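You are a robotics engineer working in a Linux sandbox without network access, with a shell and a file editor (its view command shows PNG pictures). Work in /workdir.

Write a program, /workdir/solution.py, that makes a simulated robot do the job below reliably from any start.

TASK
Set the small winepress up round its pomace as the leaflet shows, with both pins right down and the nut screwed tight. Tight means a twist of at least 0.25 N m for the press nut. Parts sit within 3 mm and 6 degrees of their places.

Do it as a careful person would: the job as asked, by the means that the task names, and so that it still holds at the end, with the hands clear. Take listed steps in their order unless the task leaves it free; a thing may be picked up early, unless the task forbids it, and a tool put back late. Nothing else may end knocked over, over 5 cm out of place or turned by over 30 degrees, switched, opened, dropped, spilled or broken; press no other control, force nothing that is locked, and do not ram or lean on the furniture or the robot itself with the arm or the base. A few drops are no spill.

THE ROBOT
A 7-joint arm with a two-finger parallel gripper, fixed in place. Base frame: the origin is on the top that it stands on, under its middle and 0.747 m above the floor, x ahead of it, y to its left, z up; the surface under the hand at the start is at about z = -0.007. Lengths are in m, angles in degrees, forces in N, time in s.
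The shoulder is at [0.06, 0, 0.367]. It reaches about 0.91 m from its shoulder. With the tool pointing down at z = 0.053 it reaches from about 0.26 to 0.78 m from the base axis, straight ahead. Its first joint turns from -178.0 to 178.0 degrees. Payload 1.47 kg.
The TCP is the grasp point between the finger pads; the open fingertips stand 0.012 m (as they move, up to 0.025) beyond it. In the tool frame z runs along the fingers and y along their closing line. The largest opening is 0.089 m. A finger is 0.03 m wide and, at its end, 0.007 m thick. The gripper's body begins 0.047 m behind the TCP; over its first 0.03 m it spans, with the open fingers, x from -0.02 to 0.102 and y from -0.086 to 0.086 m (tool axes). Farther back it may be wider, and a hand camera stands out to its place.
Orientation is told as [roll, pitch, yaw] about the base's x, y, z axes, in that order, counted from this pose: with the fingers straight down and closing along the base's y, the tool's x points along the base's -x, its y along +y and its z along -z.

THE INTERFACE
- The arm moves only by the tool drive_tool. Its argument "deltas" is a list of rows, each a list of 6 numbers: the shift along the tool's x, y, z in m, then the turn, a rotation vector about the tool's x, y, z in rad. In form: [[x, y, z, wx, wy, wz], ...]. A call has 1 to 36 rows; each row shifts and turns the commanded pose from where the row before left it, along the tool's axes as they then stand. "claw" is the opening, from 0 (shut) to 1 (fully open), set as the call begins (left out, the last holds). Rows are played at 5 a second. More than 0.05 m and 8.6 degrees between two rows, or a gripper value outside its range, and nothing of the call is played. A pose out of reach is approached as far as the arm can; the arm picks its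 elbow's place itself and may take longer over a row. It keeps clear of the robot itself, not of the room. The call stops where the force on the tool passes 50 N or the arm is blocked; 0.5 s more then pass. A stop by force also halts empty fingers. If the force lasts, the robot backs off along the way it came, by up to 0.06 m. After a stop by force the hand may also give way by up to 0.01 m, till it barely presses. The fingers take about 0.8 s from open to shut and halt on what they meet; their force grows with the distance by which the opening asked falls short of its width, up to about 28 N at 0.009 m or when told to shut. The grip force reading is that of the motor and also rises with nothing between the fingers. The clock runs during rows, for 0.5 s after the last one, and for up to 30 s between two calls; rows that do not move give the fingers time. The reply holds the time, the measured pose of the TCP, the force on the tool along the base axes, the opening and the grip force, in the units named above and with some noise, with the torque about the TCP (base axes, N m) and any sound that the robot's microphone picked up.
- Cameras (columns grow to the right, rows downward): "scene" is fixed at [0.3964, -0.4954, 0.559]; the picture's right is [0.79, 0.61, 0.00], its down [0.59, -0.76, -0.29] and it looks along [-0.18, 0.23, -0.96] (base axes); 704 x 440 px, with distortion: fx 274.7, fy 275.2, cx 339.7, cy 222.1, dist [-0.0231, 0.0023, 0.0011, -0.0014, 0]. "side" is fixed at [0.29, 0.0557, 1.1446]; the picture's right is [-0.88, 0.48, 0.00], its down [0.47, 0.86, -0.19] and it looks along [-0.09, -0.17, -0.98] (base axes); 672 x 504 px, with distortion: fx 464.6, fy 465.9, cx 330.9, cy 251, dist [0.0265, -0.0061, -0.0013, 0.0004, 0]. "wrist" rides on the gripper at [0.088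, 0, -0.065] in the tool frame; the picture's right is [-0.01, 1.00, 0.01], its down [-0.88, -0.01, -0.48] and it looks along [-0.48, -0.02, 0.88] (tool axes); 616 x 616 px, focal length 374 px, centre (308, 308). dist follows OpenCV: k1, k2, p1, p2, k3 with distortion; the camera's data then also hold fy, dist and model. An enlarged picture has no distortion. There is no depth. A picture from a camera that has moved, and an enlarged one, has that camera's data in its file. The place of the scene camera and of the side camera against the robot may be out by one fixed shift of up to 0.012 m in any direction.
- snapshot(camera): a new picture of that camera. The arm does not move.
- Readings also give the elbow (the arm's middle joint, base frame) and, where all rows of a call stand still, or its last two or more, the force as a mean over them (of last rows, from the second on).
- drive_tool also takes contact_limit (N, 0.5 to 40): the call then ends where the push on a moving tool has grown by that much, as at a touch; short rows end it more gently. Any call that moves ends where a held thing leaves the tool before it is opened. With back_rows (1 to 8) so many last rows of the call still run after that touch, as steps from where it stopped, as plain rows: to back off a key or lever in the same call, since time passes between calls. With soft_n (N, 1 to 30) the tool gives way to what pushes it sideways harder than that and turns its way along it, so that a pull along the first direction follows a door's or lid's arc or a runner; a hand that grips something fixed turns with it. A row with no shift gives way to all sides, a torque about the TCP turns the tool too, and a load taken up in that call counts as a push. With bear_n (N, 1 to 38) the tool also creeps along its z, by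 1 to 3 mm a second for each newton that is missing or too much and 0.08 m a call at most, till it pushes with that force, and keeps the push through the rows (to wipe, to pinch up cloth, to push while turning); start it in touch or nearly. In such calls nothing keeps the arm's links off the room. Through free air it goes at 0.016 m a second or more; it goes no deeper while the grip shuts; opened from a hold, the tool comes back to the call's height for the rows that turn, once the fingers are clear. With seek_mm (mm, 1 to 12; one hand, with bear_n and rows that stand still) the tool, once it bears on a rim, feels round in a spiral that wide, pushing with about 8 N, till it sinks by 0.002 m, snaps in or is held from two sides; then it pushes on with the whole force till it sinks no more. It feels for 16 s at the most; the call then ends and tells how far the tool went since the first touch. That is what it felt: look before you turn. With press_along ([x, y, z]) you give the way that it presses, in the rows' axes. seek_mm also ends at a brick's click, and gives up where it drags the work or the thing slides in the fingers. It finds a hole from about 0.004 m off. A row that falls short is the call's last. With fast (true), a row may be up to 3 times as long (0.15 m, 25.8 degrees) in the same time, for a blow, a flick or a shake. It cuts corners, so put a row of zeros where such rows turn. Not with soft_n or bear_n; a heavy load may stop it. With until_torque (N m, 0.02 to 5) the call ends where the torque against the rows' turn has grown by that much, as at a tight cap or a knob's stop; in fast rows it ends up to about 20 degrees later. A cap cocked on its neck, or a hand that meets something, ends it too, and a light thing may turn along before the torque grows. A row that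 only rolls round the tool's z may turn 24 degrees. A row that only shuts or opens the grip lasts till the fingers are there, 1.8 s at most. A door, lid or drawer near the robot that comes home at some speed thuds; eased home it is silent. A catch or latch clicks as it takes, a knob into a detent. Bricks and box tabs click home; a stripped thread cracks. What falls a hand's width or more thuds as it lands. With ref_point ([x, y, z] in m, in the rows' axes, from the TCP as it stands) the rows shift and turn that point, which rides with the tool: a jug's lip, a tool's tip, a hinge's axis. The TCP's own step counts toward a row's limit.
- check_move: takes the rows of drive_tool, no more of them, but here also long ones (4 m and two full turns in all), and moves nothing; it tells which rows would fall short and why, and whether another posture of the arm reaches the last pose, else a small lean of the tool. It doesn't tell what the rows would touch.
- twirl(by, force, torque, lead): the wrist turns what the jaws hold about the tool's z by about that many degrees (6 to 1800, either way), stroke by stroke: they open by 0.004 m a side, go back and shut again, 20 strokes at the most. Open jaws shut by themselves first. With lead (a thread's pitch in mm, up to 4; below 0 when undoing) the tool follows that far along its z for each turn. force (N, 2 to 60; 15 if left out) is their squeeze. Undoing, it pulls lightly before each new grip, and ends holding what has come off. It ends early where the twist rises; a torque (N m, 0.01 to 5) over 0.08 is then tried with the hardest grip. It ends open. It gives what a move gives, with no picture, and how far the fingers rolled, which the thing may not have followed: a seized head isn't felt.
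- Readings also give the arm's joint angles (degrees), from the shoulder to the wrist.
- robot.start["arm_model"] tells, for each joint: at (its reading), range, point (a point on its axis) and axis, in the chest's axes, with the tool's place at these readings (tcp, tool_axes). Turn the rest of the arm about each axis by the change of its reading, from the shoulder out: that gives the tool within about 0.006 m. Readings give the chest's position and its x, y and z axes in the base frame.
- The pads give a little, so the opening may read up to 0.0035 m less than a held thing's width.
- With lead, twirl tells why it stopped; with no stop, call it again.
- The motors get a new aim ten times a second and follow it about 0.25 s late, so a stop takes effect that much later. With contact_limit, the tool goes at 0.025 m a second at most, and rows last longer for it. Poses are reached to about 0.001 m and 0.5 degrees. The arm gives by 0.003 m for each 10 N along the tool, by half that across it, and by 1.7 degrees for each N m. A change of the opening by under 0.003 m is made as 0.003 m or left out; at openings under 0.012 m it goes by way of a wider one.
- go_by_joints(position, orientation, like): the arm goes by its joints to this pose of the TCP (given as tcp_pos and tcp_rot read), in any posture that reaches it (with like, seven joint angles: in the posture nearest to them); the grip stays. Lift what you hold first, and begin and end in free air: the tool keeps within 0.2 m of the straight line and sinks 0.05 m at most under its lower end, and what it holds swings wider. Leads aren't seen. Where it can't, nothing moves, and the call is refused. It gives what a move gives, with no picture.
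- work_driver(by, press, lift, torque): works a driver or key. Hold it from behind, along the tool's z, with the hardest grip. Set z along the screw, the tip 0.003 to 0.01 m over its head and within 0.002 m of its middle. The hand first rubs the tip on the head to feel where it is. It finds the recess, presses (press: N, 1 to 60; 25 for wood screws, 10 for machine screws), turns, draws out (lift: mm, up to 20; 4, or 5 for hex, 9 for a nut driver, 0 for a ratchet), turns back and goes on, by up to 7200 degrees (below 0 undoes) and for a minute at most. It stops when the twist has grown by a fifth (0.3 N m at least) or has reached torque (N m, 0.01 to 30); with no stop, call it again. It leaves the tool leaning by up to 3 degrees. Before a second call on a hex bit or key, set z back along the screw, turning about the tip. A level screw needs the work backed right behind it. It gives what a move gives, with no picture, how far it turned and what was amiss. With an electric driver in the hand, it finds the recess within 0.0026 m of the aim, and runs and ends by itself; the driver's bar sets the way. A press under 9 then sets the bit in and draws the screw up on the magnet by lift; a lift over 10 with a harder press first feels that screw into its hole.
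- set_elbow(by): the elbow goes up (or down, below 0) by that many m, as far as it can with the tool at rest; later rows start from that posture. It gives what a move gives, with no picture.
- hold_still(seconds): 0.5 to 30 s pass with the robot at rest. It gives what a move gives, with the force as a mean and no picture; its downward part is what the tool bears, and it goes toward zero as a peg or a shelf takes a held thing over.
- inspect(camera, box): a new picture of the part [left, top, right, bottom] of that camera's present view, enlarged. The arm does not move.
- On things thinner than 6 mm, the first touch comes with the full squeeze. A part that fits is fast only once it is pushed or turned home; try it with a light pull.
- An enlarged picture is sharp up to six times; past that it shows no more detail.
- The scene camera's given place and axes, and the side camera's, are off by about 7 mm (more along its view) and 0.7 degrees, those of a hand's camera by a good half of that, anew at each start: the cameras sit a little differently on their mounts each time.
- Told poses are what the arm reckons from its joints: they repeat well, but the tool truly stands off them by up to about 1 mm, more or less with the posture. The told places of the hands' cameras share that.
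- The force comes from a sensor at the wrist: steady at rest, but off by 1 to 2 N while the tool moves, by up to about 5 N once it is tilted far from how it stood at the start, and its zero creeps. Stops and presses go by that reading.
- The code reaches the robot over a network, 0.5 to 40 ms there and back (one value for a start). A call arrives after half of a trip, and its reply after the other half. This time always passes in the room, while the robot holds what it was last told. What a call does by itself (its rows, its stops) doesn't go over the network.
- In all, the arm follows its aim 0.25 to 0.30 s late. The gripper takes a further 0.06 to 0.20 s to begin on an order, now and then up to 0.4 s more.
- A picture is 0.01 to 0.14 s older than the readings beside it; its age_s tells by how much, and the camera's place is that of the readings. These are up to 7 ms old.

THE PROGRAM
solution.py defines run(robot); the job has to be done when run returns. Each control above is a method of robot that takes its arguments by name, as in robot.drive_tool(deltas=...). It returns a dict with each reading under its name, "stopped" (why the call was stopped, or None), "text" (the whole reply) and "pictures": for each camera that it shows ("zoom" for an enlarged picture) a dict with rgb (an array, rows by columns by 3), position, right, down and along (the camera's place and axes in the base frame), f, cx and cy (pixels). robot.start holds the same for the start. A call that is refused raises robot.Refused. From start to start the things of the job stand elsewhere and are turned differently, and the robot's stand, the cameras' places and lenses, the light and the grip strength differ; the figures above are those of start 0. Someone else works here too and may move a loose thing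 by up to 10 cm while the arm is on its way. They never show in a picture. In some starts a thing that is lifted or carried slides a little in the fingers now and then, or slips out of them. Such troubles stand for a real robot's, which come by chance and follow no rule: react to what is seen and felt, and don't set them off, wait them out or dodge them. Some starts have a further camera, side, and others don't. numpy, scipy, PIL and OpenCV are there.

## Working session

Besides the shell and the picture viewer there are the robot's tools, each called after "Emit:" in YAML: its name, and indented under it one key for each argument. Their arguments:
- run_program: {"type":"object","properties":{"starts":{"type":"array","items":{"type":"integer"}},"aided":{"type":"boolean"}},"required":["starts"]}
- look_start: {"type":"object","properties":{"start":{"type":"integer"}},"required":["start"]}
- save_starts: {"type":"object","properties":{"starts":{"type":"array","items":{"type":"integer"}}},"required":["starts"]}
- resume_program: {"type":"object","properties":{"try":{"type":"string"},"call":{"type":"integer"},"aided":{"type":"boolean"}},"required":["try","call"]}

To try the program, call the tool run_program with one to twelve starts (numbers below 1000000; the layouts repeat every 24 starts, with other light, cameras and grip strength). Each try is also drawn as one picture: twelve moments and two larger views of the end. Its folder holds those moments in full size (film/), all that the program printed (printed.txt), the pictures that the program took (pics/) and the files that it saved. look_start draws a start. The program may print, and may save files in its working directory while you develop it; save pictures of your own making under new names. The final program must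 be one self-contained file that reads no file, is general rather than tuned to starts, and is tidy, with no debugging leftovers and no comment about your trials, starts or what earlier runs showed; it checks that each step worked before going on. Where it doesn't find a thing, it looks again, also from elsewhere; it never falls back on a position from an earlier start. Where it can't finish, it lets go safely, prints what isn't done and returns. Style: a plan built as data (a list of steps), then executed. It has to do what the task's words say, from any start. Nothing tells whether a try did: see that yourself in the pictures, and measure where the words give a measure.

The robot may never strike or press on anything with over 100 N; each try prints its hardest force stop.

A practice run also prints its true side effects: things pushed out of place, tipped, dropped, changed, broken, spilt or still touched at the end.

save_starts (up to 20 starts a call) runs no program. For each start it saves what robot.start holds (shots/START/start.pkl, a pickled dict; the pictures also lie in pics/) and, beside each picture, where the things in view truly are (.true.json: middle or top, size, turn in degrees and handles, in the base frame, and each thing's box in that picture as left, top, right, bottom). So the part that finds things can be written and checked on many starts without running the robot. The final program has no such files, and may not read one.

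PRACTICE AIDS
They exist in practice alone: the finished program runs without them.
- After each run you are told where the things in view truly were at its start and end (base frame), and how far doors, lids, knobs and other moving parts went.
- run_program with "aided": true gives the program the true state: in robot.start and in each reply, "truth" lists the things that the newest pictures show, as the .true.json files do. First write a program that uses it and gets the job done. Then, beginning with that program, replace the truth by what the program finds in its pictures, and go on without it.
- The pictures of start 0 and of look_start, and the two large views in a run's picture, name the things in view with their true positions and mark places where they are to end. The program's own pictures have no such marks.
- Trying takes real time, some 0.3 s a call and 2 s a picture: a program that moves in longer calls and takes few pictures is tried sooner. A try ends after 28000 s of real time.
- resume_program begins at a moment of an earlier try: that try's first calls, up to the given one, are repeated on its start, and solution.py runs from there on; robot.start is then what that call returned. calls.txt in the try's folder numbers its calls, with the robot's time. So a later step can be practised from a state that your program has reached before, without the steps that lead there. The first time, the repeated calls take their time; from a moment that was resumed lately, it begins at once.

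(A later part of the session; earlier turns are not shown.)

View /workdir/dev/a.png

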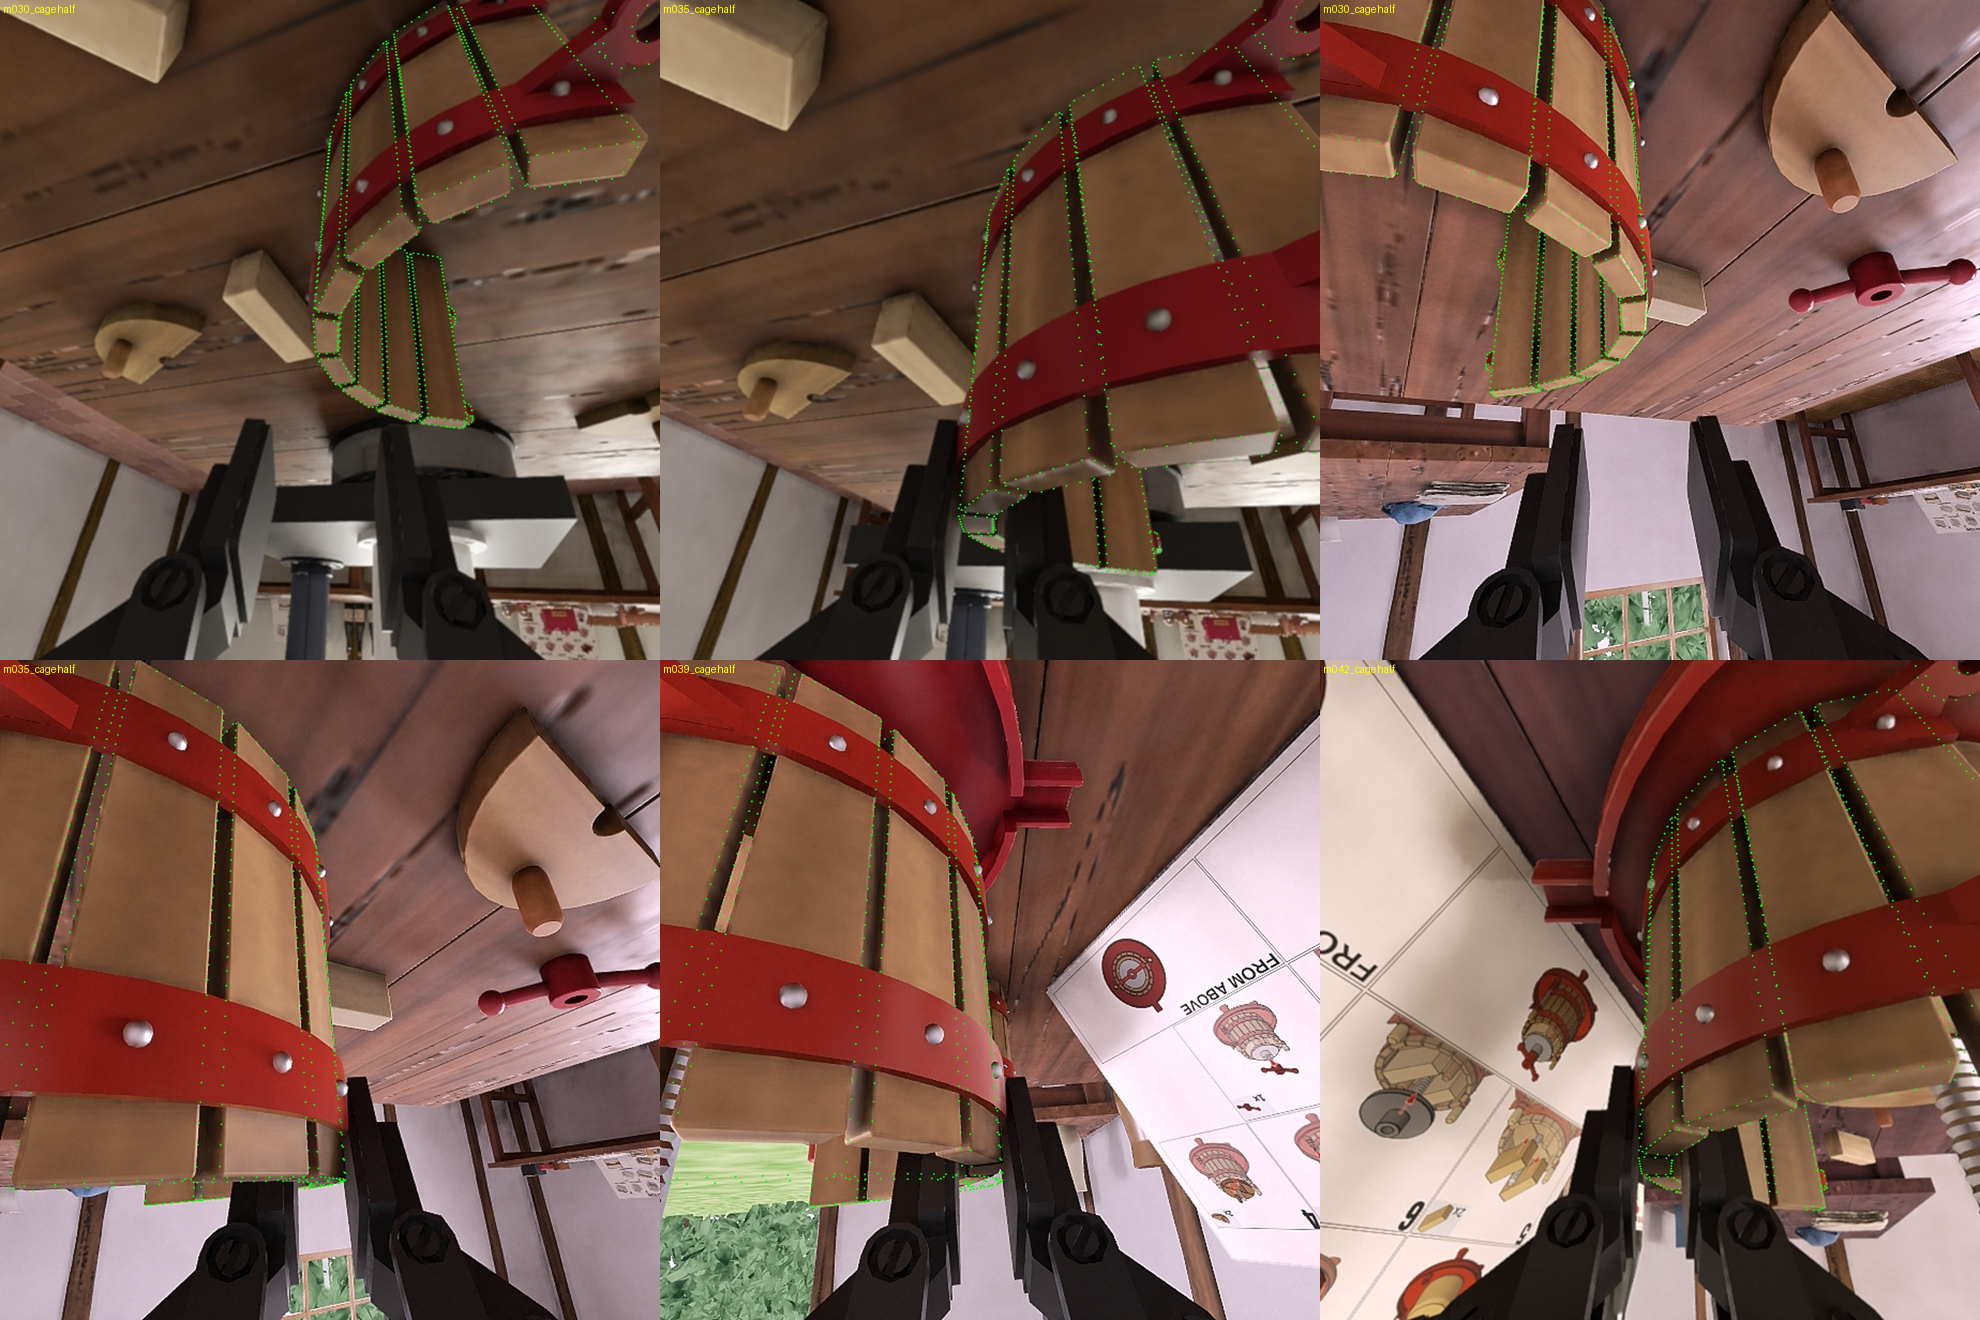

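```bash
cd /workdir && wc -l src/*.py dev/*.py && cat src/a_geom.py src/b_models.py
```

```text
  199 src/a_geom.py
  198 src/b_models.py
  239 src/c_view.py
  130 src/d_find.py
  139 src/e_arm.py
  130 src/f_plan.py
  301 src/g_job.py
   27 dev/cal0.py
   25 dev/cal1.py
   14 dev/cal2.py
   23 dev/carve0.py
   23 dev/det0.py
   19 dev/det1.py
   27 dev/det2.py
   63 dev/dims.py
   11 dev/dims2.py
   30 dev/lay.py
   32 dev/lib.py
   65 dev/lib0.py
   41 dev/meas.py
   12 dev/mont.py
   20 dev/plan0.py
    9 dev/q.py
   14 dev/t1.py
   29 dev/t2.py
   12 dev/t3.py
   23 dev/t4.py
   22 dev/t5.py
   32 dev/t6.py
   91 dev/trace.py
 2000 total
"""Sets the small winepress up round its pomace: cage halves, pins, boards, blocks, plate and nut.

Every part has a model made of convex solids. The hand camera finds a part by laying the model's
edges over its pictures; the same models keep the hand clear of things. Poses are 4 x 4 matrices
in the robot's base frame, lengths are in metres (shapes in millimetres), angles in degrees.
"""
import itertools
from dataclasses import dataclass, field
from functools import cached_property, lru_cache

import cv2
import numpy as np
from scipy.spatial import ConvexHull, cKDTree
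from scipy.spatial.transform import Rotation

MM = 0.001


class Trouble(Exception):
    """A step did not go as it should."""


# ---------------------------------------------------------------- poses

def shift(x=0.0, y=0.0, z=0.0):
    pose = np.eye(4)
    pose[:3, 3] = x, y, z
    return pose


def turn(axis, degrees):
    i, j = {"x": (1, 2), "y": (2, 0), "z": (0, 1)}[axis]
    pose = np.eye(4)
    pose[i, i] = pose[j, j] = np.cos(np.radians(degrees))
    pose[j, i] = np.sin(np.radians(degrees))
    pose[i, j] = -pose[j, i]
    return pose


def from_twist(twist):
    """The pose that has this shift and rotation vector."""
    pose = shift(*twist[:3])
    pose[:3, :3] = Rotation.from_rotvec(twist[3:]).as_matrix()
    return pose


def to_twist(pose):
    return np.r_[pose[:3, 3], Rotation.from_matrix(pose[:3, :3]).as_rotvec()]


def inverse(pose):
    back = np.eye(4)
    back[:3, :3] = pose[:3, :3].T
    back[:3, 3] = -pose[:3, 3] @ pose[:3, :3]
    return back


def apply(pose, points):
    return np.asarray(points) @ pose[:3, :3].T + pose[:3, 3]


def norm(vectors):
    return np.linalg.norm(vectors, axis=-1)


def unit(vectors):
    return vectors / np.maximum(norm(vectors), 1e-12)[..., None]


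def wrap(degrees):
    return (degrees + 180.0) % 360.0 - 180.0


def bearing(vector):
    return np.degrees(np.arctan2(vector[1], vector[0]))


def yaw_of(pose):
    return bearing(pose[:, 0])


def tilt_of(pose):
    return np.degrees(np.arccos(np.clip(pose[2, 2], -1, 1)))


def apart(a, b):
    """The distance and the angle between two poses."""
    twist = to_twist(inverse(a) @ b)
    return norm(twist[:3]), np.degrees(norm(twist[3:]))


def thinned(points, cell):
    """Indices of about one point in each cell."""
    return np.unique(np.round(points / cell).astype(int), axis=0, return_index=True)[1]


# ---------------------------------------------------------------- shapes

def box(xs, ys, zs):
    return np.array(list(itertools.product(xs, ys, zs)), float)


def arc(radius, z, x=0.0, y=0.0, start=0.0, end=360.0, sides=24):
    angles = np.radians(np.linspace(start, end, sides + 1))
    return np.c_[x + radius * np.cos(angles), y + radius * np.sin(angles), np.full(sides + 1, z)]


def lathe(profile, x=0.0, y=0.0, sides=20):
    return np.vstack([arc(radius, z, x, y, sides=sides)[:-1] for radius, z in profile])


def ball(radius, x, z):
    angles = np.radians(np.arange(-78.75, 90, 22.5))
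    return lathe(zip(radius * np.cos(angles), z + radius * np.sin(angles)), x, sides=14)


class Shape:
    """Convex solids (paint, corners), sampled along their edges and faces.

    lines are further edges that lie in level faces; fillers are solids without edges to go by.
    """

    def __init__(self, solids, lines=(), fillers=(), step=2.5):
        self.hulls, edges, skin = [], [], []
        for index, (paint, corners) in enumerate([*solids, *fillers]):
            hull = ConvexHull(corners * MM)
            self.hulls.append(planes_of(hull))
            edges += [(index, *edge) for edge in self._edges(hull) if index < len(solids)]
            skin += [(paint, *spot) for spot in self._skin(hull, 1.5 * step * MM)]
        up = np.array([0.0, 0.0, 1.0])
        edges += [(-1, a * MM, b * MM, up, up) for line in lines for a, b in zip(line, line[1:])]
        samples = []
        for owner, a, b, left, right in edges:
            count = max(1, round(norm(b - a) / (step * MM)))
            samples += [np.r_[a + (b - a) * (k + 0.5) / count, unit(b - a), left, right, norm(b - a) / count, owner]
                        for k in range(count)]
        samples = np.array(samples)
        samples = samples[self.distance(samples[:, :3]) > -0.2 * MM]
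        self.points, self.tangents, self.left, self.right = np.split(samples[:, :12], 4, axis=1)
        self.lengths = samples[:, 12]
        self.sharp = (samples[:, 13] < 0) | ((self.left * self.right).sum(1) < 0.75)
        paints, spots, normals = map(np.array, zip(*skin))
        keep = thinned(spots, 1.5 * step * MM)
        keep = keep[self.distance(spots[keep]) > -0.2 * MM]
        self.paints, self.spots, self.normals = paints[keep], spots[keep], normals[keep]
        rims = self.points[self.sharp]
        self.cloud = np.vstack([self.spots, rims[thinned(rims, step * MM)]])
        self.coarse = self.cloud[thinned(self.cloud, 0.018)]
        self.middle = (self.cloud.min(0) + self.cloud.max(0)) / 2
        self.radius = norm(self.cloud - self.middle).max()

    @staticmethod
    def _edges(hull):
        for face, others in enumerate(hull.neighbors):
            for corner, other in enumerate(others):
                left, right = hull.equations[[face, other], :3]
                if other > face and left @ right < 0.9999:
                    yield (*hull.points[np.delete(hull.simplices[face], corner)], left, right)

    @staticmethod
    def _skin(hull, step):
        for corners, plane in zip(hull.points[hull.simplices], hull.equations):
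            count = int(np.ceil(norm(np.cross(*(corners[1:] - corners[0]))) / step ** 2))
            weights = (0.3 + np.outer(np.arange(count), [0.7549, 0.5698])) % 1
            weights = np.where(weights.sum(1, keepdims=True) > 1, 1 - weights, weights)
            for spot in corners[0] + weights @ (corners[1:] - corners[0]):
                yield spot, plane[:3]

    def distance(self, points):
        return hull_distance(self.hulls, points)

    def outline(self, eye):
        """Which edge samples face this eye, and which of them lie on a solid's silhouette."""
        sight = eye - self.points
        left, right = (sight * self.left).sum(1) > 0, (sight * self.right).sum(1) > 0
        return (left != right) | (left & right & self.sharp), left != right


def planes_of(hull):
    return np.unique(hull.equations.round(6), axis=0)


def hull_distance(hulls, points):
    """How far the points lie outside the nearest convex hull, at least."""
    return np.min([(planes[:, :3] @ points.T + planes[:, 3:]).max(0) for planes in hulls], axis=0)


def hidden(hulls, points, eye, margin=-0.3 * MM):
    """Which points lie behind one of the convex hulls, grown by the margin."""
    behind = np.zeros(len(points), bool)
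    for planes in hulls:
        here = planes[:, :3] @ points.T + planes[:, 3:] - margin
        there = (planes[:, :3] @ eye + planes[:, 3] - margin)[:, None]
        crossing = np.abs(here) / (np.abs(here) + np.abs(there) + 1e-12)
        enter = np.where(here > 0, np.where(there > 0, 2.0, crossing), 0.0).max(0)
        leave = np.where((here <= 0) & (there > 0), crossing, 1.0).min(0)
        behind |= enter < leave
    return behind


# ---------------------------------------------------------------- the hand

DOWN = turn("x", 180)
WIDEST = 89.0
FINGER_HULLS = 10


def fingertip(opening):
    """How far the fingertips stand beyond the TCP (mm) at this opening (mm): they swing on 55 mm links."""
    return np.sqrt(55.0 ** 2 - (opening / 2 - 9.0) ** 2) - 30.0


@lru_cache(maxsize=None)
def hand_solids(opening):
    """Corners of the fingers, the palm, the wrist and the camera in the tool's axes (mm)."""
    half, tip = opening / 2, fingertip(opening)
    swing = np.degrees(np.arcsin(35.5 / 55) - np.arcsin((half - 9) / 55))
    joint = box([-15, 15], [half + 6, half + 18], [tip - 52, tip - 41])
    knuckle = [[x, y, z] for x in (-7, 7) for y, z in ((0, -6), (50, 13), (53, 22), (42, 45), (31, 38))]
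    finger = [box([-16, 16], [half, half + 7], [tip - 40, tip]),
              box([-9, 9], [half + 7, half + 14], [tip - 42, tip - 8.5]),
              np.vstack([joint, joint + [0, 15, -15]]),
              np.vstack([joint, box([-15, 15], [14, 26], [-76])]),
              apply(turn("x", swing), knuckle) + [0, 35, -91]]
    palm = np.vstack([box([-23, 23], [-52, 52], [-47]), box([-38, 38], [-50, 50], [-130, -150])])
    camera = box([70, 116], [-20, 20], [-104, -60])
    bracket = np.vstack([box([30], [-8, 8], [-135, -115]), box([85], [-12, 12], [-100, -80])])
    return (finger + [corners * [1, -1, 1] for corners in finger]
            + [palm, camera, bracket, box([-59, -30], [-18, 18], [-123, -81]), box([-42, 42], [-42, 42], [-250, -150])])


@lru_cache(maxsize=None)
def hand_hulls(opening):
    return [planes_of(ConvexHull(corners * MM)) for corners in hand_solids(opening)]


@lru_cache(maxsize=None)
def hand_cloud(opening):
    return Shape([("grey", corners) for corners in hand_solids(opening)], step=16.0).coarse


def stand_shape():
    """The robot's own plate, foot and camera pole."""
    solids = [box([-138, 140], [-131, 218], [72, 100]), lathe([(116, 0), (116, 72)]),
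              lathe([(68, 100), (68, 430)], 60), lathe([(25, 100), (25, 600)], -100, 170)]
    return Shape([("grey", corners) for corners in solids], step=8.0)


# ---------------------------------------------------------------- the parts

TRAY_FLOOR, POMACE_TOP, SPINDLE_TOP, SOCKET_X = 44.0, 119.5, 218.0, 85.0
HALF_HEIGHT, TOP_LUG = 110.0, 99.5
PIN_SHAFT, PIN_LENGTH = 96.0, 119.0
BOARD_HEIGHT, BLOCK_HEIGHT, BLOCK_X, PLATE_HEIGHT = 15.5, 34.0, 28.0, 28.0


def base_marks():
    """The sockets and the spout, which tell how the base is turned."""
    sockets = (SOCKET_X, -SOCKET_X)
    solids = [("red", lathe([(8.9, TRAY_FLOOR - 1), (8.9, 60.8)], x)) for x in sockets]
    solids += [("red", box([9 * side, 12 * side], [111, 137.6], [40, 52.8])) for side in (1, -1)]
    return solids, [arc(3.5, 60.8, x, sides=12) for x in sockets]


def base_shape():
    solids, lines = base_marks()
    solids += [("steel", lathe([(7, POMACE_TOP), (7, 212.5), (4.1, SPINDLE_TOP)]))]
    lines += [arc(radius, 58.7, start=95, end=445, sides=72) for radius in (113, 107.8)]
    lines += [arc(54.8, POMACE_TOP, sides=36)]
    fillers = [("red", lathe([(113, 40), (113, TRAY_FLOOR)], sides=36)),
               ("wood", lathe([(57, TRAY_FLOOR), (57, 105), (54.6, POMACE_TOP)], sides=24))]
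    fillers += [("red", np.vstack([arc(radius, z, start=a, end=a + 15, sides=1) for radius in (108.8, 113)
                                   for z in (TRAY_FLOOR, 58.6)])) for a in np.arange(97.5, 440, 15)]
    return Shape(solids, lines, fillers, step=3.0)


def half_shape():
    stave = np.vstack([box([62], [-9.4, 9.4], [0, HALF_HEIGHT]), box([70.2], [-10.5, 10.5], [0, HALF_HEIGHT])])
    lugs = [(SOCKET_X, 24.8), (SOCKET_X, 90.0), (-SOCKET_X, 34.4), (-SOCKET_X, TOP_LUG)]
    solids = [("wood", apply(turn("z", angle), stave)) for angle in range(10, 180, 20)]
    solids += [("red", lathe([(8.7, z - 6.5), (8.7, z)], x)) for x, z in lugs]
    return Shape(solids, [arc(3.7, z, x, sides=12) for x, z in lugs], step=3.0)


def board_shape():
    outline = [np.vstack([arc(57.9, z, start=1, end=179, sides=18)]) for z in (0, BOARD_HEIGHT)]
    knob = lathe([(7.5, BOARD_HEIGHT), (7.5, 42.1), (5.6, 45)], y=38)
    return Shape([("wood", np.vstack(outline)), ("knob", knob)], [arc(9, BOARD_HEIGHT, start=10, end=170, sides=8)])


def nut_shape():
    bar = apply(turn("y", 90), lathe([(5.7, -54), (5.7, 54)], -21, sides=14))
    solids = [lathe([(16, 0), (16, 28)], sides=24), bar, ball(9.6, 54, 21), ball(9.6, -54, 21)]
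    return Shape([("red", corners) for corners in solids], [arc(7.3, 28)])


def pin_shape():
    return Shape([("steel", lathe([(1.5, 0), (3, 4), (3, PIN_SHAFT)], sides=14)),
                  ("brass", lathe([(5.5, PIN_SHAFT), (8, 98.1), (8, 116.2), (6.2, PIN_LENGTH)]))])


def plate_shape():
    return Shape([("grey", lathe([(48, 0), (48, 6)], sides=48)),
                  ("grey", lathe([(15.5, 6), (15.5, PLATE_HEIGHT)], sides=24))], [arc(7.9, PLATE_HEIGHT)])


def wooden_box(x, y, z):
    return Shape([("wood", box([-x / 2, x / 2], [-y / 2, y / 2], [0, z]))])



AWKWARD = 15.0


@dataclass(eq=False)
class Grip:
    """A way to hold a part: the tool's pose in the part's axes, and the openings (mm) that go with it."""
    tool: np.ndarray
    anchor: np.ndarray
    width: int
    cost: float

    @property
    def wide(self):
        return min(self.width + 18, int(WIDEST))

    @property
    def loose(self):
        return min(self.width + 8, int(WIDEST))


def pinches(point, width, headings, leans, depth, aside=0.0, cost=0.0):
    """Grips on a point of a part, which lies depth from the fingertips and aside of their middle (mm).

    A heading is the side that the camera is on; a lean below zero brings the camera over the part.
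    """
    anchor = shift(aside * MM, 0, (fingertip(width) - depth) * MM)
    return [Grip(shift(*np.array(point) * MM) @ turn("z", heading) @ turn("y", lean) @ DOWN @ inverse(anchor),
                 anchor, width, cost + (lean / 25) ** 2) for heading in headings for lean in leans]


def half_grips():
    return [grip for angle in range(30, 151, 20)
            for grip in pinches(apply(turn("z", angle), [65.3, 0, 101]), 12, (angle - 90, angle + 90),
                                (-35, -26, -18, 18, 26, 35), 10, cost=abs(angle - 90) / 15)]


def pin_grips():
    return (pinches((0, 0, 108), 16, [0], (0, -8, 8), 9, aside=-5)
            + pinches((0, 0, 112), 16, [0], (-35, -28, -20, 0, 20, 30), 3.5, cost=0.6)
            + pinches((0, 0, 110), 16, [0], (-35, -28, -20, -10), 7, aside=6, cost=0.4))


def board_grips():
    leans = (-40, -30, -20, -10, 0, 10, 20, 30, 40)
    return [grip for heading in range(0, 360, 15) for z, depth, cost in ((36, 7, 0.0), (40, 2, 1.5))
            for grip in pinches((0, 38, z), 15, [heading], leans, depth, cost=cost)]


def block_grips():
    leans = (-35, -25, -15, -8, 0, 8, 15, 25, 35)
    return (pinches((0, 0, 28), 78, [0], leans, 4) + pinches((0, 0, 30), 78, [0], leans, 2, cost=0.7)
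            + pinches((0, 0, 23), 24, [90], leans, 9, cost=0.3))


def plate_grips():
    return pinches((0, 0, 19), 31, [0], (0, -8, 8), 9) + pinches((0, 0, 21), 31, [0], (-35, -25, -15, 15, 25, 35), 5)


def nut_grips():
    """Only the upright grip serves for screwing; the others bring the nut within its reach."""
    return (pinches((0, 0, 17), 31, [0], [0], 10)
            + pinches((0, 0, 19), 31, (0, -22, 22), (-45, -35, -25, -15, 15, 25, 35), 7, cost=AWKWARD))


@dataclass(eq=False)
class Kind:
    """A sort of thing. It looks the same after a turn by its symmetry; 0 stands for any turn."""
    name: str
    shape: Shape
    count: int
    symmetry: int
    grips: list = field(default_factory=list)

    @property
    def turns(self):
        return [turn("z", angle) for angle in range(0, 360, self.symmetry or 15)]


BASE = Kind("press base", base_shape(), 1, 360)
HALF = Kind("cage half", half_shape(), 2, 360, half_grips())
PIN = Kind("pin", pin_shape(), 2, 0, pin_grips())
PIN_BLOCK = Kind("pin block", wooden_box(90, 40, 40), 1, 180)
BOARD = Kind("board", board_shape(), 2, 360, board_grips())
BLOCK = Kind("block", wooden_box(24, 78, BLOCK_HEIGHT), 2, 180, block_grips())
PLATE = Kind("plate", plate_shape(), 1, 0, plate_grips())
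NUT = Kind("nut", nut_shape(), 1, 180, nut_grips())
```

```bash
cd /workdir && cat src/c_view.py src/d_find.py
```

```text
# ---------------------------------------------------------------- pictures

def warped(image, warp, size):
    return cv2.warpPerspective(image, warp, tuple(size), flags=cv2.INTER_LINEAR | cv2.WARP_INVERSE_MAP)


def blurred(image, width):
    return cv2.GaussianBlur(image, (0, 0), width)


class View:
    """A picture of the hand camera, with the hand as it stood."""

    def __init__(self, picture, mount, tool, opening):
        self.rgb = np.ascontiguousarray(picture["rgb"], np.uint8)
        self.told = shift(*picture["position"])
        self.told[:3, :3] = Rotation.from_matrix(np.c_[picture["right"], picture["down"], picture["along"]]).as_matrix()
        self.pose = self.told @ mount
        self.focal = picture["f"]
        self.centre = np.array([picture["cx"], picture["cy"]]) - 0.5
        self.size = np.array(self.rgb.shape[1::-1])
        self.tool, self.opening = tool, opening
        self.lab = cv2.cvtColor(blurred(self.rgb.astype(np.float32) / 255, 0.7), cv2.COLOR_RGB2Lab)

    @property
    def eye(self):
        return self.pose[:3, 3]

    def project(self, points):
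        local = (points - self.eye) @ self.pose[:3, :3]
        return self.centre + self.focal * local[..., :2] / np.maximum(local[..., 2:], 1e-3)

    def on_level(self, pixels, z):
        """Where the rays through these pixels meet the level z."""
        rays = np.c_[(pixels - self.centre) / self.focal, np.ones(len(pixels))] @ self.pose[:3, :3].T
        return self.eye + rays * (z - self.eye[2]) / rays[:, 2:]

    def covers(self, pixels, border=4):
        return ((pixels > border) & (pixels < self.size - 1 - border)).all(-1)

    def colours(self, pixels):
        grid = np.asarray(pixels, np.float32).reshape(len(pixels), -1, 2)
        found = cv2.remap(self.lab, grid, None, cv2.INTER_LINEAR, borderMode=cv2.BORDER_REPLICATE)
        return found.reshape(*pixels.shape[:-1], 3)

    def warp(self, corner, cell):
        """The map from cells of the level through the corner to pixels."""
        lens = np.array([[self.focal, 0, self.centre[0]], [0, self.focal, self.centre[1]], [0, 0, 1]])
        return lens @ self.pose[:3, :3].T @ np.c_[[cell, 0, 0], [0, cell, 0], corner - self.eye]

    def plan(self, image, corner, cell, size):
        """The image laid out on the level through the corner: columns run along x, rows along y."""
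        return warped(image, self.warp(corner, cell), size)

    def patch(self, solids, pose):
        """The pixels that these convex solids cover."""
        mask = np.zeros(self.lab.shape[:2], np.float32)
        for corners in solids:
            points = apply(pose, corners)
            if ((points - self.eye) @ self.pose[:3, 2]).min() > 0.01:
                cv2.fillConvexPoly(mask, cv2.convexHull(self.project(points).round().astype(np.int32)), 1.0)
        return mask

    @cached_property
    def clear(self):
        """The pixels that the hand leaves free."""
        hand = hand_solids(self.opening)[:FINGER_HULLS] + [box([-26, 26], [-52, 52], [-47, -70])]
        return 1 - cv2.dilate(self.patch([corners * MM for corners in hand], self.tool), np.ones((13, 13)))

    @cached_property
    def strokes(self):
        """For each of eight directions on the level, how well each pixel shows an edge that runs so."""
        dx, dy = (cv2.Sobel(self.lab, -1, *order, scale=1 / 8) for order in ((1, 0), (0, 1)))
        tensor = ((dx + 1j * dy) ** 2).sum(2)
        slope, strength = np.sqrt(tensor), np.sqrt(np.abs(tensor))
        columns, rows = np.meshgrid(*(np.arange(n) - c for n, c in zip(self.size, self.centre)))
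        normal = np.dstack([slope.real, slope.imag, -(slope.real * columns + slope.imag * rows) / self.focal])
        run = np.arctan2(normal @ self.pose[1, :3], normal @ self.pose[0, :3]).astype(np.float32) + np.pi / 2
        strength = self.clear * strength ** 2 / (strength ** 2 + 6)
        return [strength * np.maximum(np.cos(2 * run - k * np.pi / 4), 0) ** 3 for k in range(8)]

    def shows(self, shape, pose, local, others):
        """Which of these points of a shape are in the picture and hidden by nothing."""
        points = apply(pose, local)
        seen = self.covers(self.project(points))
        seen[seen] = ~hidden(shape.hulls, local[seen], apply(inverse(pose), self.eye))
        sight = apply(pose, shape.middle) - self.eye
        screens = [(hand_hulls(self.opening)[:FINGER_HULLS + 1], self.tool)]
        for other, place in others:
            towards = apply(place, other.middle) - self.eye
            share = np.clip(towards @ sight / (sight @ sight), 0, 1)
            if norm(towards - share * sight) < other.radius + share * shape.radius:
                screens.append((other.hulls, place))
        for hulls, place in screens:
            back = inverse(place)
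            seen[seen] = ~hidden(hulls, apply(back, points[seen]), apply(back, self.eye), 0.5 * MM)
        return seen

    def edges(self, shape, pose, others=()):
        """Indices of the shape's edge samples that can be seen."""
        facing = np.flatnonzero(shape.outline(apply(inverse(pose), self.eye))[0])
        return facing[self.shows(shape, pose, shape.points[facing], others)]

    def probe(self, shape, pose, index, reach):
        """Edge samples as pixels, with their normals, their weights and the contrast across each."""
        points = apply(pose, shape.points[index])
        pixels = self.project(points)
        run = self.project(points + shape.tangents[index] @ pose[:3, :3].T * shape.lengths[index, None]) - pixels
        along = unit(run)
        across = along[:, ::-1] * [1, -1]
        line = pixels[:, None] + np.arange(-reach - 1, reach + 1.25, 0.5)[:, None] * across[:, None]
        before, on, after = (self.colours(line + k * along[:, None]) for k in (-1.5, 0, 1.5))
        profile = (before + on + after) / 3
        contrast = norm(profile[:, 2:] - profile[:, :-2]) - norm(after - before)[:, 1:-1] / 3
        return pixels, across, np.minimum(norm(run) / 4, 1.5), np.maximum(contrast, 0)

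    def match(self, shape, pose, index, reach):
        """For edge samples: the pixel of the likeliest edge near each, its normal and its weight."""
        pixels, across, weights, contrast = self.probe(shape, pose, index, reach)
        offsets = np.arange(-reach, reach + 0.25, 0.5)
        low, mid, high = contrast[:, :-2], contrast[:, 1:-1], contrast[:, 2:]
        merit = np.where((mid >= low) & (mid > high) & (mid > 0.8), mid / (mid + 5), 0)
        pick = np.arange(len(index)), (merit * np.exp(-0.7 * (offsets / reach) ** 2)).argmax(1)
        fine = 0.25 * (high - low)[pick] / np.maximum((2 * mid - low - high)[pick], 1e-6)
        found = offsets[pick[1]] + np.clip(fine, -0.25, 0.25)
        return pixels + found[:, None] * across, across, weights * merit[pick]


def align(shape, place, size, views, others, reaches):
    """The state at which the poses place(state, view) lay the shape's edges on those of the pictures.

    The state is counted in units of its likely error, so what the pictures leave open stays at zero.
    """
    state = np.zeros(size)
    for count, reach in enumerate(reaches):
        if count % 2 == 0:
            seen = [(view, view.edges(shape, place(state, view), others)) for view in views]
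        slopes, misses, weights = [], [], []
        for view, index in seen:
            if len(index) < 8:
                continue
            found, across, weight = view.match(shape, place(state, view), index, reach)
            here, *nudged = (view.project(apply(place(state + nudge, view), shape.points[index]))
                             for nudge in [0, *0.01 * np.eye(size)])
            slopes.append(((np.array(nudged) - here) * across).sum(2).T / 0.01)
            misses.append(((found - here) * across).sum(1))
            weights.append(weight)
        if not slopes:
            break
        slope, miss, weight = np.vstack(slopes), np.concatenate(misses), np.concatenate(weights)
        step = np.zeros(size)
        for width in (1.0, 0.6, 0.4, 0.3, 0.3):
            trust = 0.5 * weight / (1 + ((miss - slope @ step) / (width * reach)) ** 2)
            step = np.linalg.solve((slope.T * trust) @ slope + np.eye(size), (slope.T * trust) @ miss - state)
        state += step
    return state


def twist_scale(freedom):
    return np.r_[np.array(freedom[:3]) * MM, np.radians(freedom[3:])]


def fit(shape, pose, views, freedom, others=(), reaches=(8, 5, 3, 2, 1.5), frame=None):
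    """Moves a pose till the shape's edges lie on those of the pictures.

    freedom gives the likely error of the pose (3 x mm, 3 x degrees) in the frame's axes;
    without a frame these are the robot's axes, put at the shape's middle.
    """
    frame = shift(*apply(pose, shape.middle)) if frame is None else frame
    local, scale = inverse(frame) @ pose, twist_scale(freedom)

    def place(state, view=None):
        return frame @ from_twist(state * scale) @ local

    return place(align(shape, place, 6, views, others, reaches))


def calibrate(shape, pose, views):
    """The pose of an upright shape seen from all round, and how the camera sits off its told place."""
    scale = np.r_[twist_scale((8, 8, 8, 0.03, 0.03, 4)), twist_scale((4, 4, 4, 0.6, 0.6, 0.6))]

    def place(state, view):
        pose_error, mount = map(from_twist, np.split(state * scale, 2))
        return view.pose @ inverse(view.told @ mount) @ pose @ pose_error

    pose_error, mount = map(from_twist, np.split(align(shape, place, 12, views, (), (14, 10, 8, 6, 4, 3, 2, 1.5)) * scale, 2))
    return pose @ pose_error, mount


def support(shape, pose, views, others=()):
    """The share of the shape's visible edges that the pictures show."""
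    met = total = 0.0
    for view in views:
        index = view.edges(shape, pose, others)
        if len(index) < 8:
            continue
        slack = np.clip(round(1.2 * MM * view.focal / norm(apply(pose, shape.middle) - view.eye)) / 2, 1, 3)
        _, _, weights, contrast = view.probe(shape, pose, index, slack)
        low, mid, high = contrast[:, :-2], contrast[:, 1:-1], contrast[:, 2:]
        peak = np.where((mid >= low) & (mid > high), mid, 0).max(1)
        weights = weights * np.where(shape.outline(apply(inverse(pose), view.eye))[1][index], 1.0, 0.5)
        met += weights @ np.clip((peak - 0.7) / 2.3, 0, 1)
        total += weights.sum()
    return met / (total + 2)



PAINTS = {"red": (5, 52, 0.45, 9), "wood": (35, 125, 0.08, 0.9), "grey": (-180, 180, 0, 0.3)}


def likeness(shape, pose, views, others=()):
    """How well the pictures bear a shape out, by its edges and by the hue and strength of its paints."""
    right = []
    for view in views:
        facing = (unit(apply(inverse(pose), view.eye) - shape.spots) * shape.normals).sum(1) > 0.4
        index = np.flatnonzero(facing & np.isin(shape.paints, list(PAINTS)))[::3]
        index = index[view.shows(shape, pose, shape.spots[index], others)]
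        if len(index):
            light, *tint = view.colours(view.project(apply(pose, shape.spots[index]))).T
            first, last, weakest, strongest = np.array([PAINTS[paint] for paint in shape.paints[index]]).T
            hue, strength = bearing(tint), np.hypot(*tint) / (light + 16)
            right += list((hue >= first) & (hue <= last) & (strength >= weakest) & (strength <= strongest))
    return support(shape, pose, views, others) * (min(1.0, 0.6 + 0.6 * np.mean(right)) if right else 1.0)


def on_table(view, others, table):
    """The pixels that show the table top: there the grain agrees with that of another picture."""
    def grain(light, clear):
        light = np.log(light + 16)
        band = (blurred(light, 0.8) - blurred(light, 2.5)) * cv2.erode(clear, np.ones((7, 7)))
        return band / np.sqrt(blurred(band ** 2, 3) + 1e-6)

    own, agreement = grain(view.lab[..., 0], view.clear), 0
    for other in others:
        warp = other.warp([0, 0, table], 1) @ np.linalg.inv(view.warp([0, 0, table], 1))
        theirs = grain(warped(other.lab[..., 0], warp, view.size), warped(other.clear, warp, view.size))
        agreement = np.maximum(agreement, blurred(own * theirs, 9))
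    return (agreement > 0.33).astype(np.float32)


# ---------------------------------------------------------------- finding things

class Search:
    """Matches the level edges of shapes against pictures, over a patch of the table."""

    def __init__(self, views, low, high, table, cell):
        self.views, self.cell = views, cell
        self.corner = np.r_[low, table]
        self.size = np.ceil((np.array(high) - low) / cell).astype(int)
        self.layers = {}

    def layer(self, height):
        """The pictures' edges laid out on one level, by direction."""
        if height not in self.layers:
            corner, total, seen = self.corner + [0, 0, height], 0, 0
            for view in self.views:
                width = 1 + 2 * round(0.75 * self.cell * view.focal / max(view.eye[2] - corner[2], 0.1))
                spread = [cv2.dilate(image, np.ones((width, width))) for image in view.strokes]
                total = total + np.array([view.plan(image, corner, self.cell, self.size) for image in spread])
                seen = seen + view.plan(view.clear, corner, self.cell, self.size)
            self.layers[height] = (total / (seen + 0.15) * 255).astype(np.uint8)
        return self.layers[height]

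    def likely(self, shape, rest, symmetry, count):
        """The likeliest poses of a shape that lies on the table in the given way."""
        points, tangents = apply(rest, shape.points), shape.tangents @ rest[:3, :3].T
        above = apply(inverse(rest), apply(rest, shape.middle) + [0, 0, 10])
        upper = np.maximum(shape.left @ rest[2, :3], shape.right @ rest[2, :3]) > 0.1
        index = np.flatnonzero(shape.outline(above)[0] & upper & (np.abs(tangents[:, 2]) < 0.4))
        index = index[~hidden(shape.hulls, shape.points[index], above)]
        index = index[thinned(points[index], max(2 * self.cell, shape.lengths[index].sum() / 50))]
        layers = [self.layer(round(z / 0.005) * 0.005) for z in points[index, 2]]
        border = int(norm(points[:, :2]).max() / self.cell) + 2
        columns, rows = self.size - 2 * border
        best, yaws = np.zeros((rows, columns), np.uint16), np.zeros((rows, columns))
        turns = max(1, round(np.radians(symmetry) * shape.radius / (2.5 * self.cell)))
        for yaw in np.arange(turns) * symmetry / turns:
            cells = (apply(turn("z", yaw), points[index]) / self.cell).round().astype(int) + border
            runs = ((bearing(tangents[index].T) + yaw) / 22.5).round().astype(int) % 8
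            score = np.zeros_like(best)
            for layer, (x, y, _), run in zip(layers, cells, runs):
                score += layer[run, y:y + rows, x:x + columns]
            yaws[score > best] = yaw
            best = np.maximum(best, score)
        best, poses = blurred(best.astype(np.float32), 0.8), []
        for _ in range(count):
            x, y = cv2.minMaxLoc(best)[3]
            cv2.circle(best, (x, y), round(0.02 / self.cell), 0.0, -1)
            place = self.corner + np.array([x + border, y + border, 0]) * self.cell
            poses.append(shift(*place) @ turn("z", yaws[y, x]) @ rest)
        return poses


@dataclass(eq=False)
class Thing:
    """A thing in the room. It moves with its holder: the arm, another thing or none."""
    kind: Kind
    local: np.ndarray
    holder: object = None

    @property
    def shape(self):
        return self.kind.shape

    @property
    def pose(self):
        return self.local if self.holder is None else self.holder.pose @ self.local

    @pose.setter
    def pose(self, pose):
        self.local = pose if self.holder is None else inverse(self.holder.pose) @ pose

    def give_to(self, holder):
        pose, self.holder = self.pose, holder
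        self.pose = pose


REACH_LOW, REACH_HIGH = np.array([-0.3, -1.0]), np.array([1.0, 1.0])
TALLEST = 0.32
SEEN = 0.55


class Scene:
    """What is known of the table: its height, the things on it, and the space that may hold others."""

    def __init__(self):
        self.table = -0.005
        self.things = []
        self.stand = stand_shape().cloud
        self.unknown = cKDTree(np.empty((0, 3)))

    def all_of(self, kind):
        return [thing for thing in self.things if thing.kind is kind]

    def besides(self, *left_out):
        return [(thing.shape, thing.pose) for thing in self.things if thing not in left_out]

    def cloud(self, *left_out):
        return np.vstack([self.stand] + [apply(pose, shape.cloud) for shape, pose in self.besides(*left_out)])

    def spot(self, kind, search, others):
        """The best pose that a search offers for a further thing of this kind, or None."""
        best, most = None, SEEN
        for pose in search.likely(kind.shape, np.eye(4), kind.symmetry, 6):
            views = [view for view in search.views if view.covers(view.project(apply(pose, kind.shape.middle)), 10)]
            pose = fit(kind.shape, pose, views, (3, 3, 0.3, 0.1, 0.1, 4), others, (6, 4, 3, 2))
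            body = apply(pose, kind.shape.cloud)
            if all((shape.distance(apply(inverse(place), body)) < MM).mean() < 0.2 for shape, place in others):
                merit = likeness(kind.shape, pose, views, others)
                if merit > most:
                    best, most = pose, merit
        return best

    def carve(self, views):
        """Keeps as unknown the space through which no picture shows the table or a known thing."""
        cell, masks, points = 0.02, [], []
        size = ((REACH_HIGH - REACH_LOW) / cell).astype(int)
        for view in views:
            known = view.patch([apply(pose, shape.cloud) for shape, pose in self.besides()], np.eye(4)) * view.clear
            mask = np.maximum(on_table(view, [other for other in views if other is not view], self.table), known)
            masks.append(blurred(mask, 10))
        free = False
        for z in self.table + np.arange(cell, TALLEST, cell):
            for view, mask in zip(views, masks):
                free |= view.plan(mask, np.r_[REACH_LOW, z], cell, size) > 0.7
            points += [np.r_[REACH_LOW + index * cell, z] for index in np.argwhere(~free.T)]
        points = np.array(points)
        self.unknown = cKDTree(points[cKDTree(self.stand[:, :2]).query(points[:, :2])[0] > 0.09])
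```

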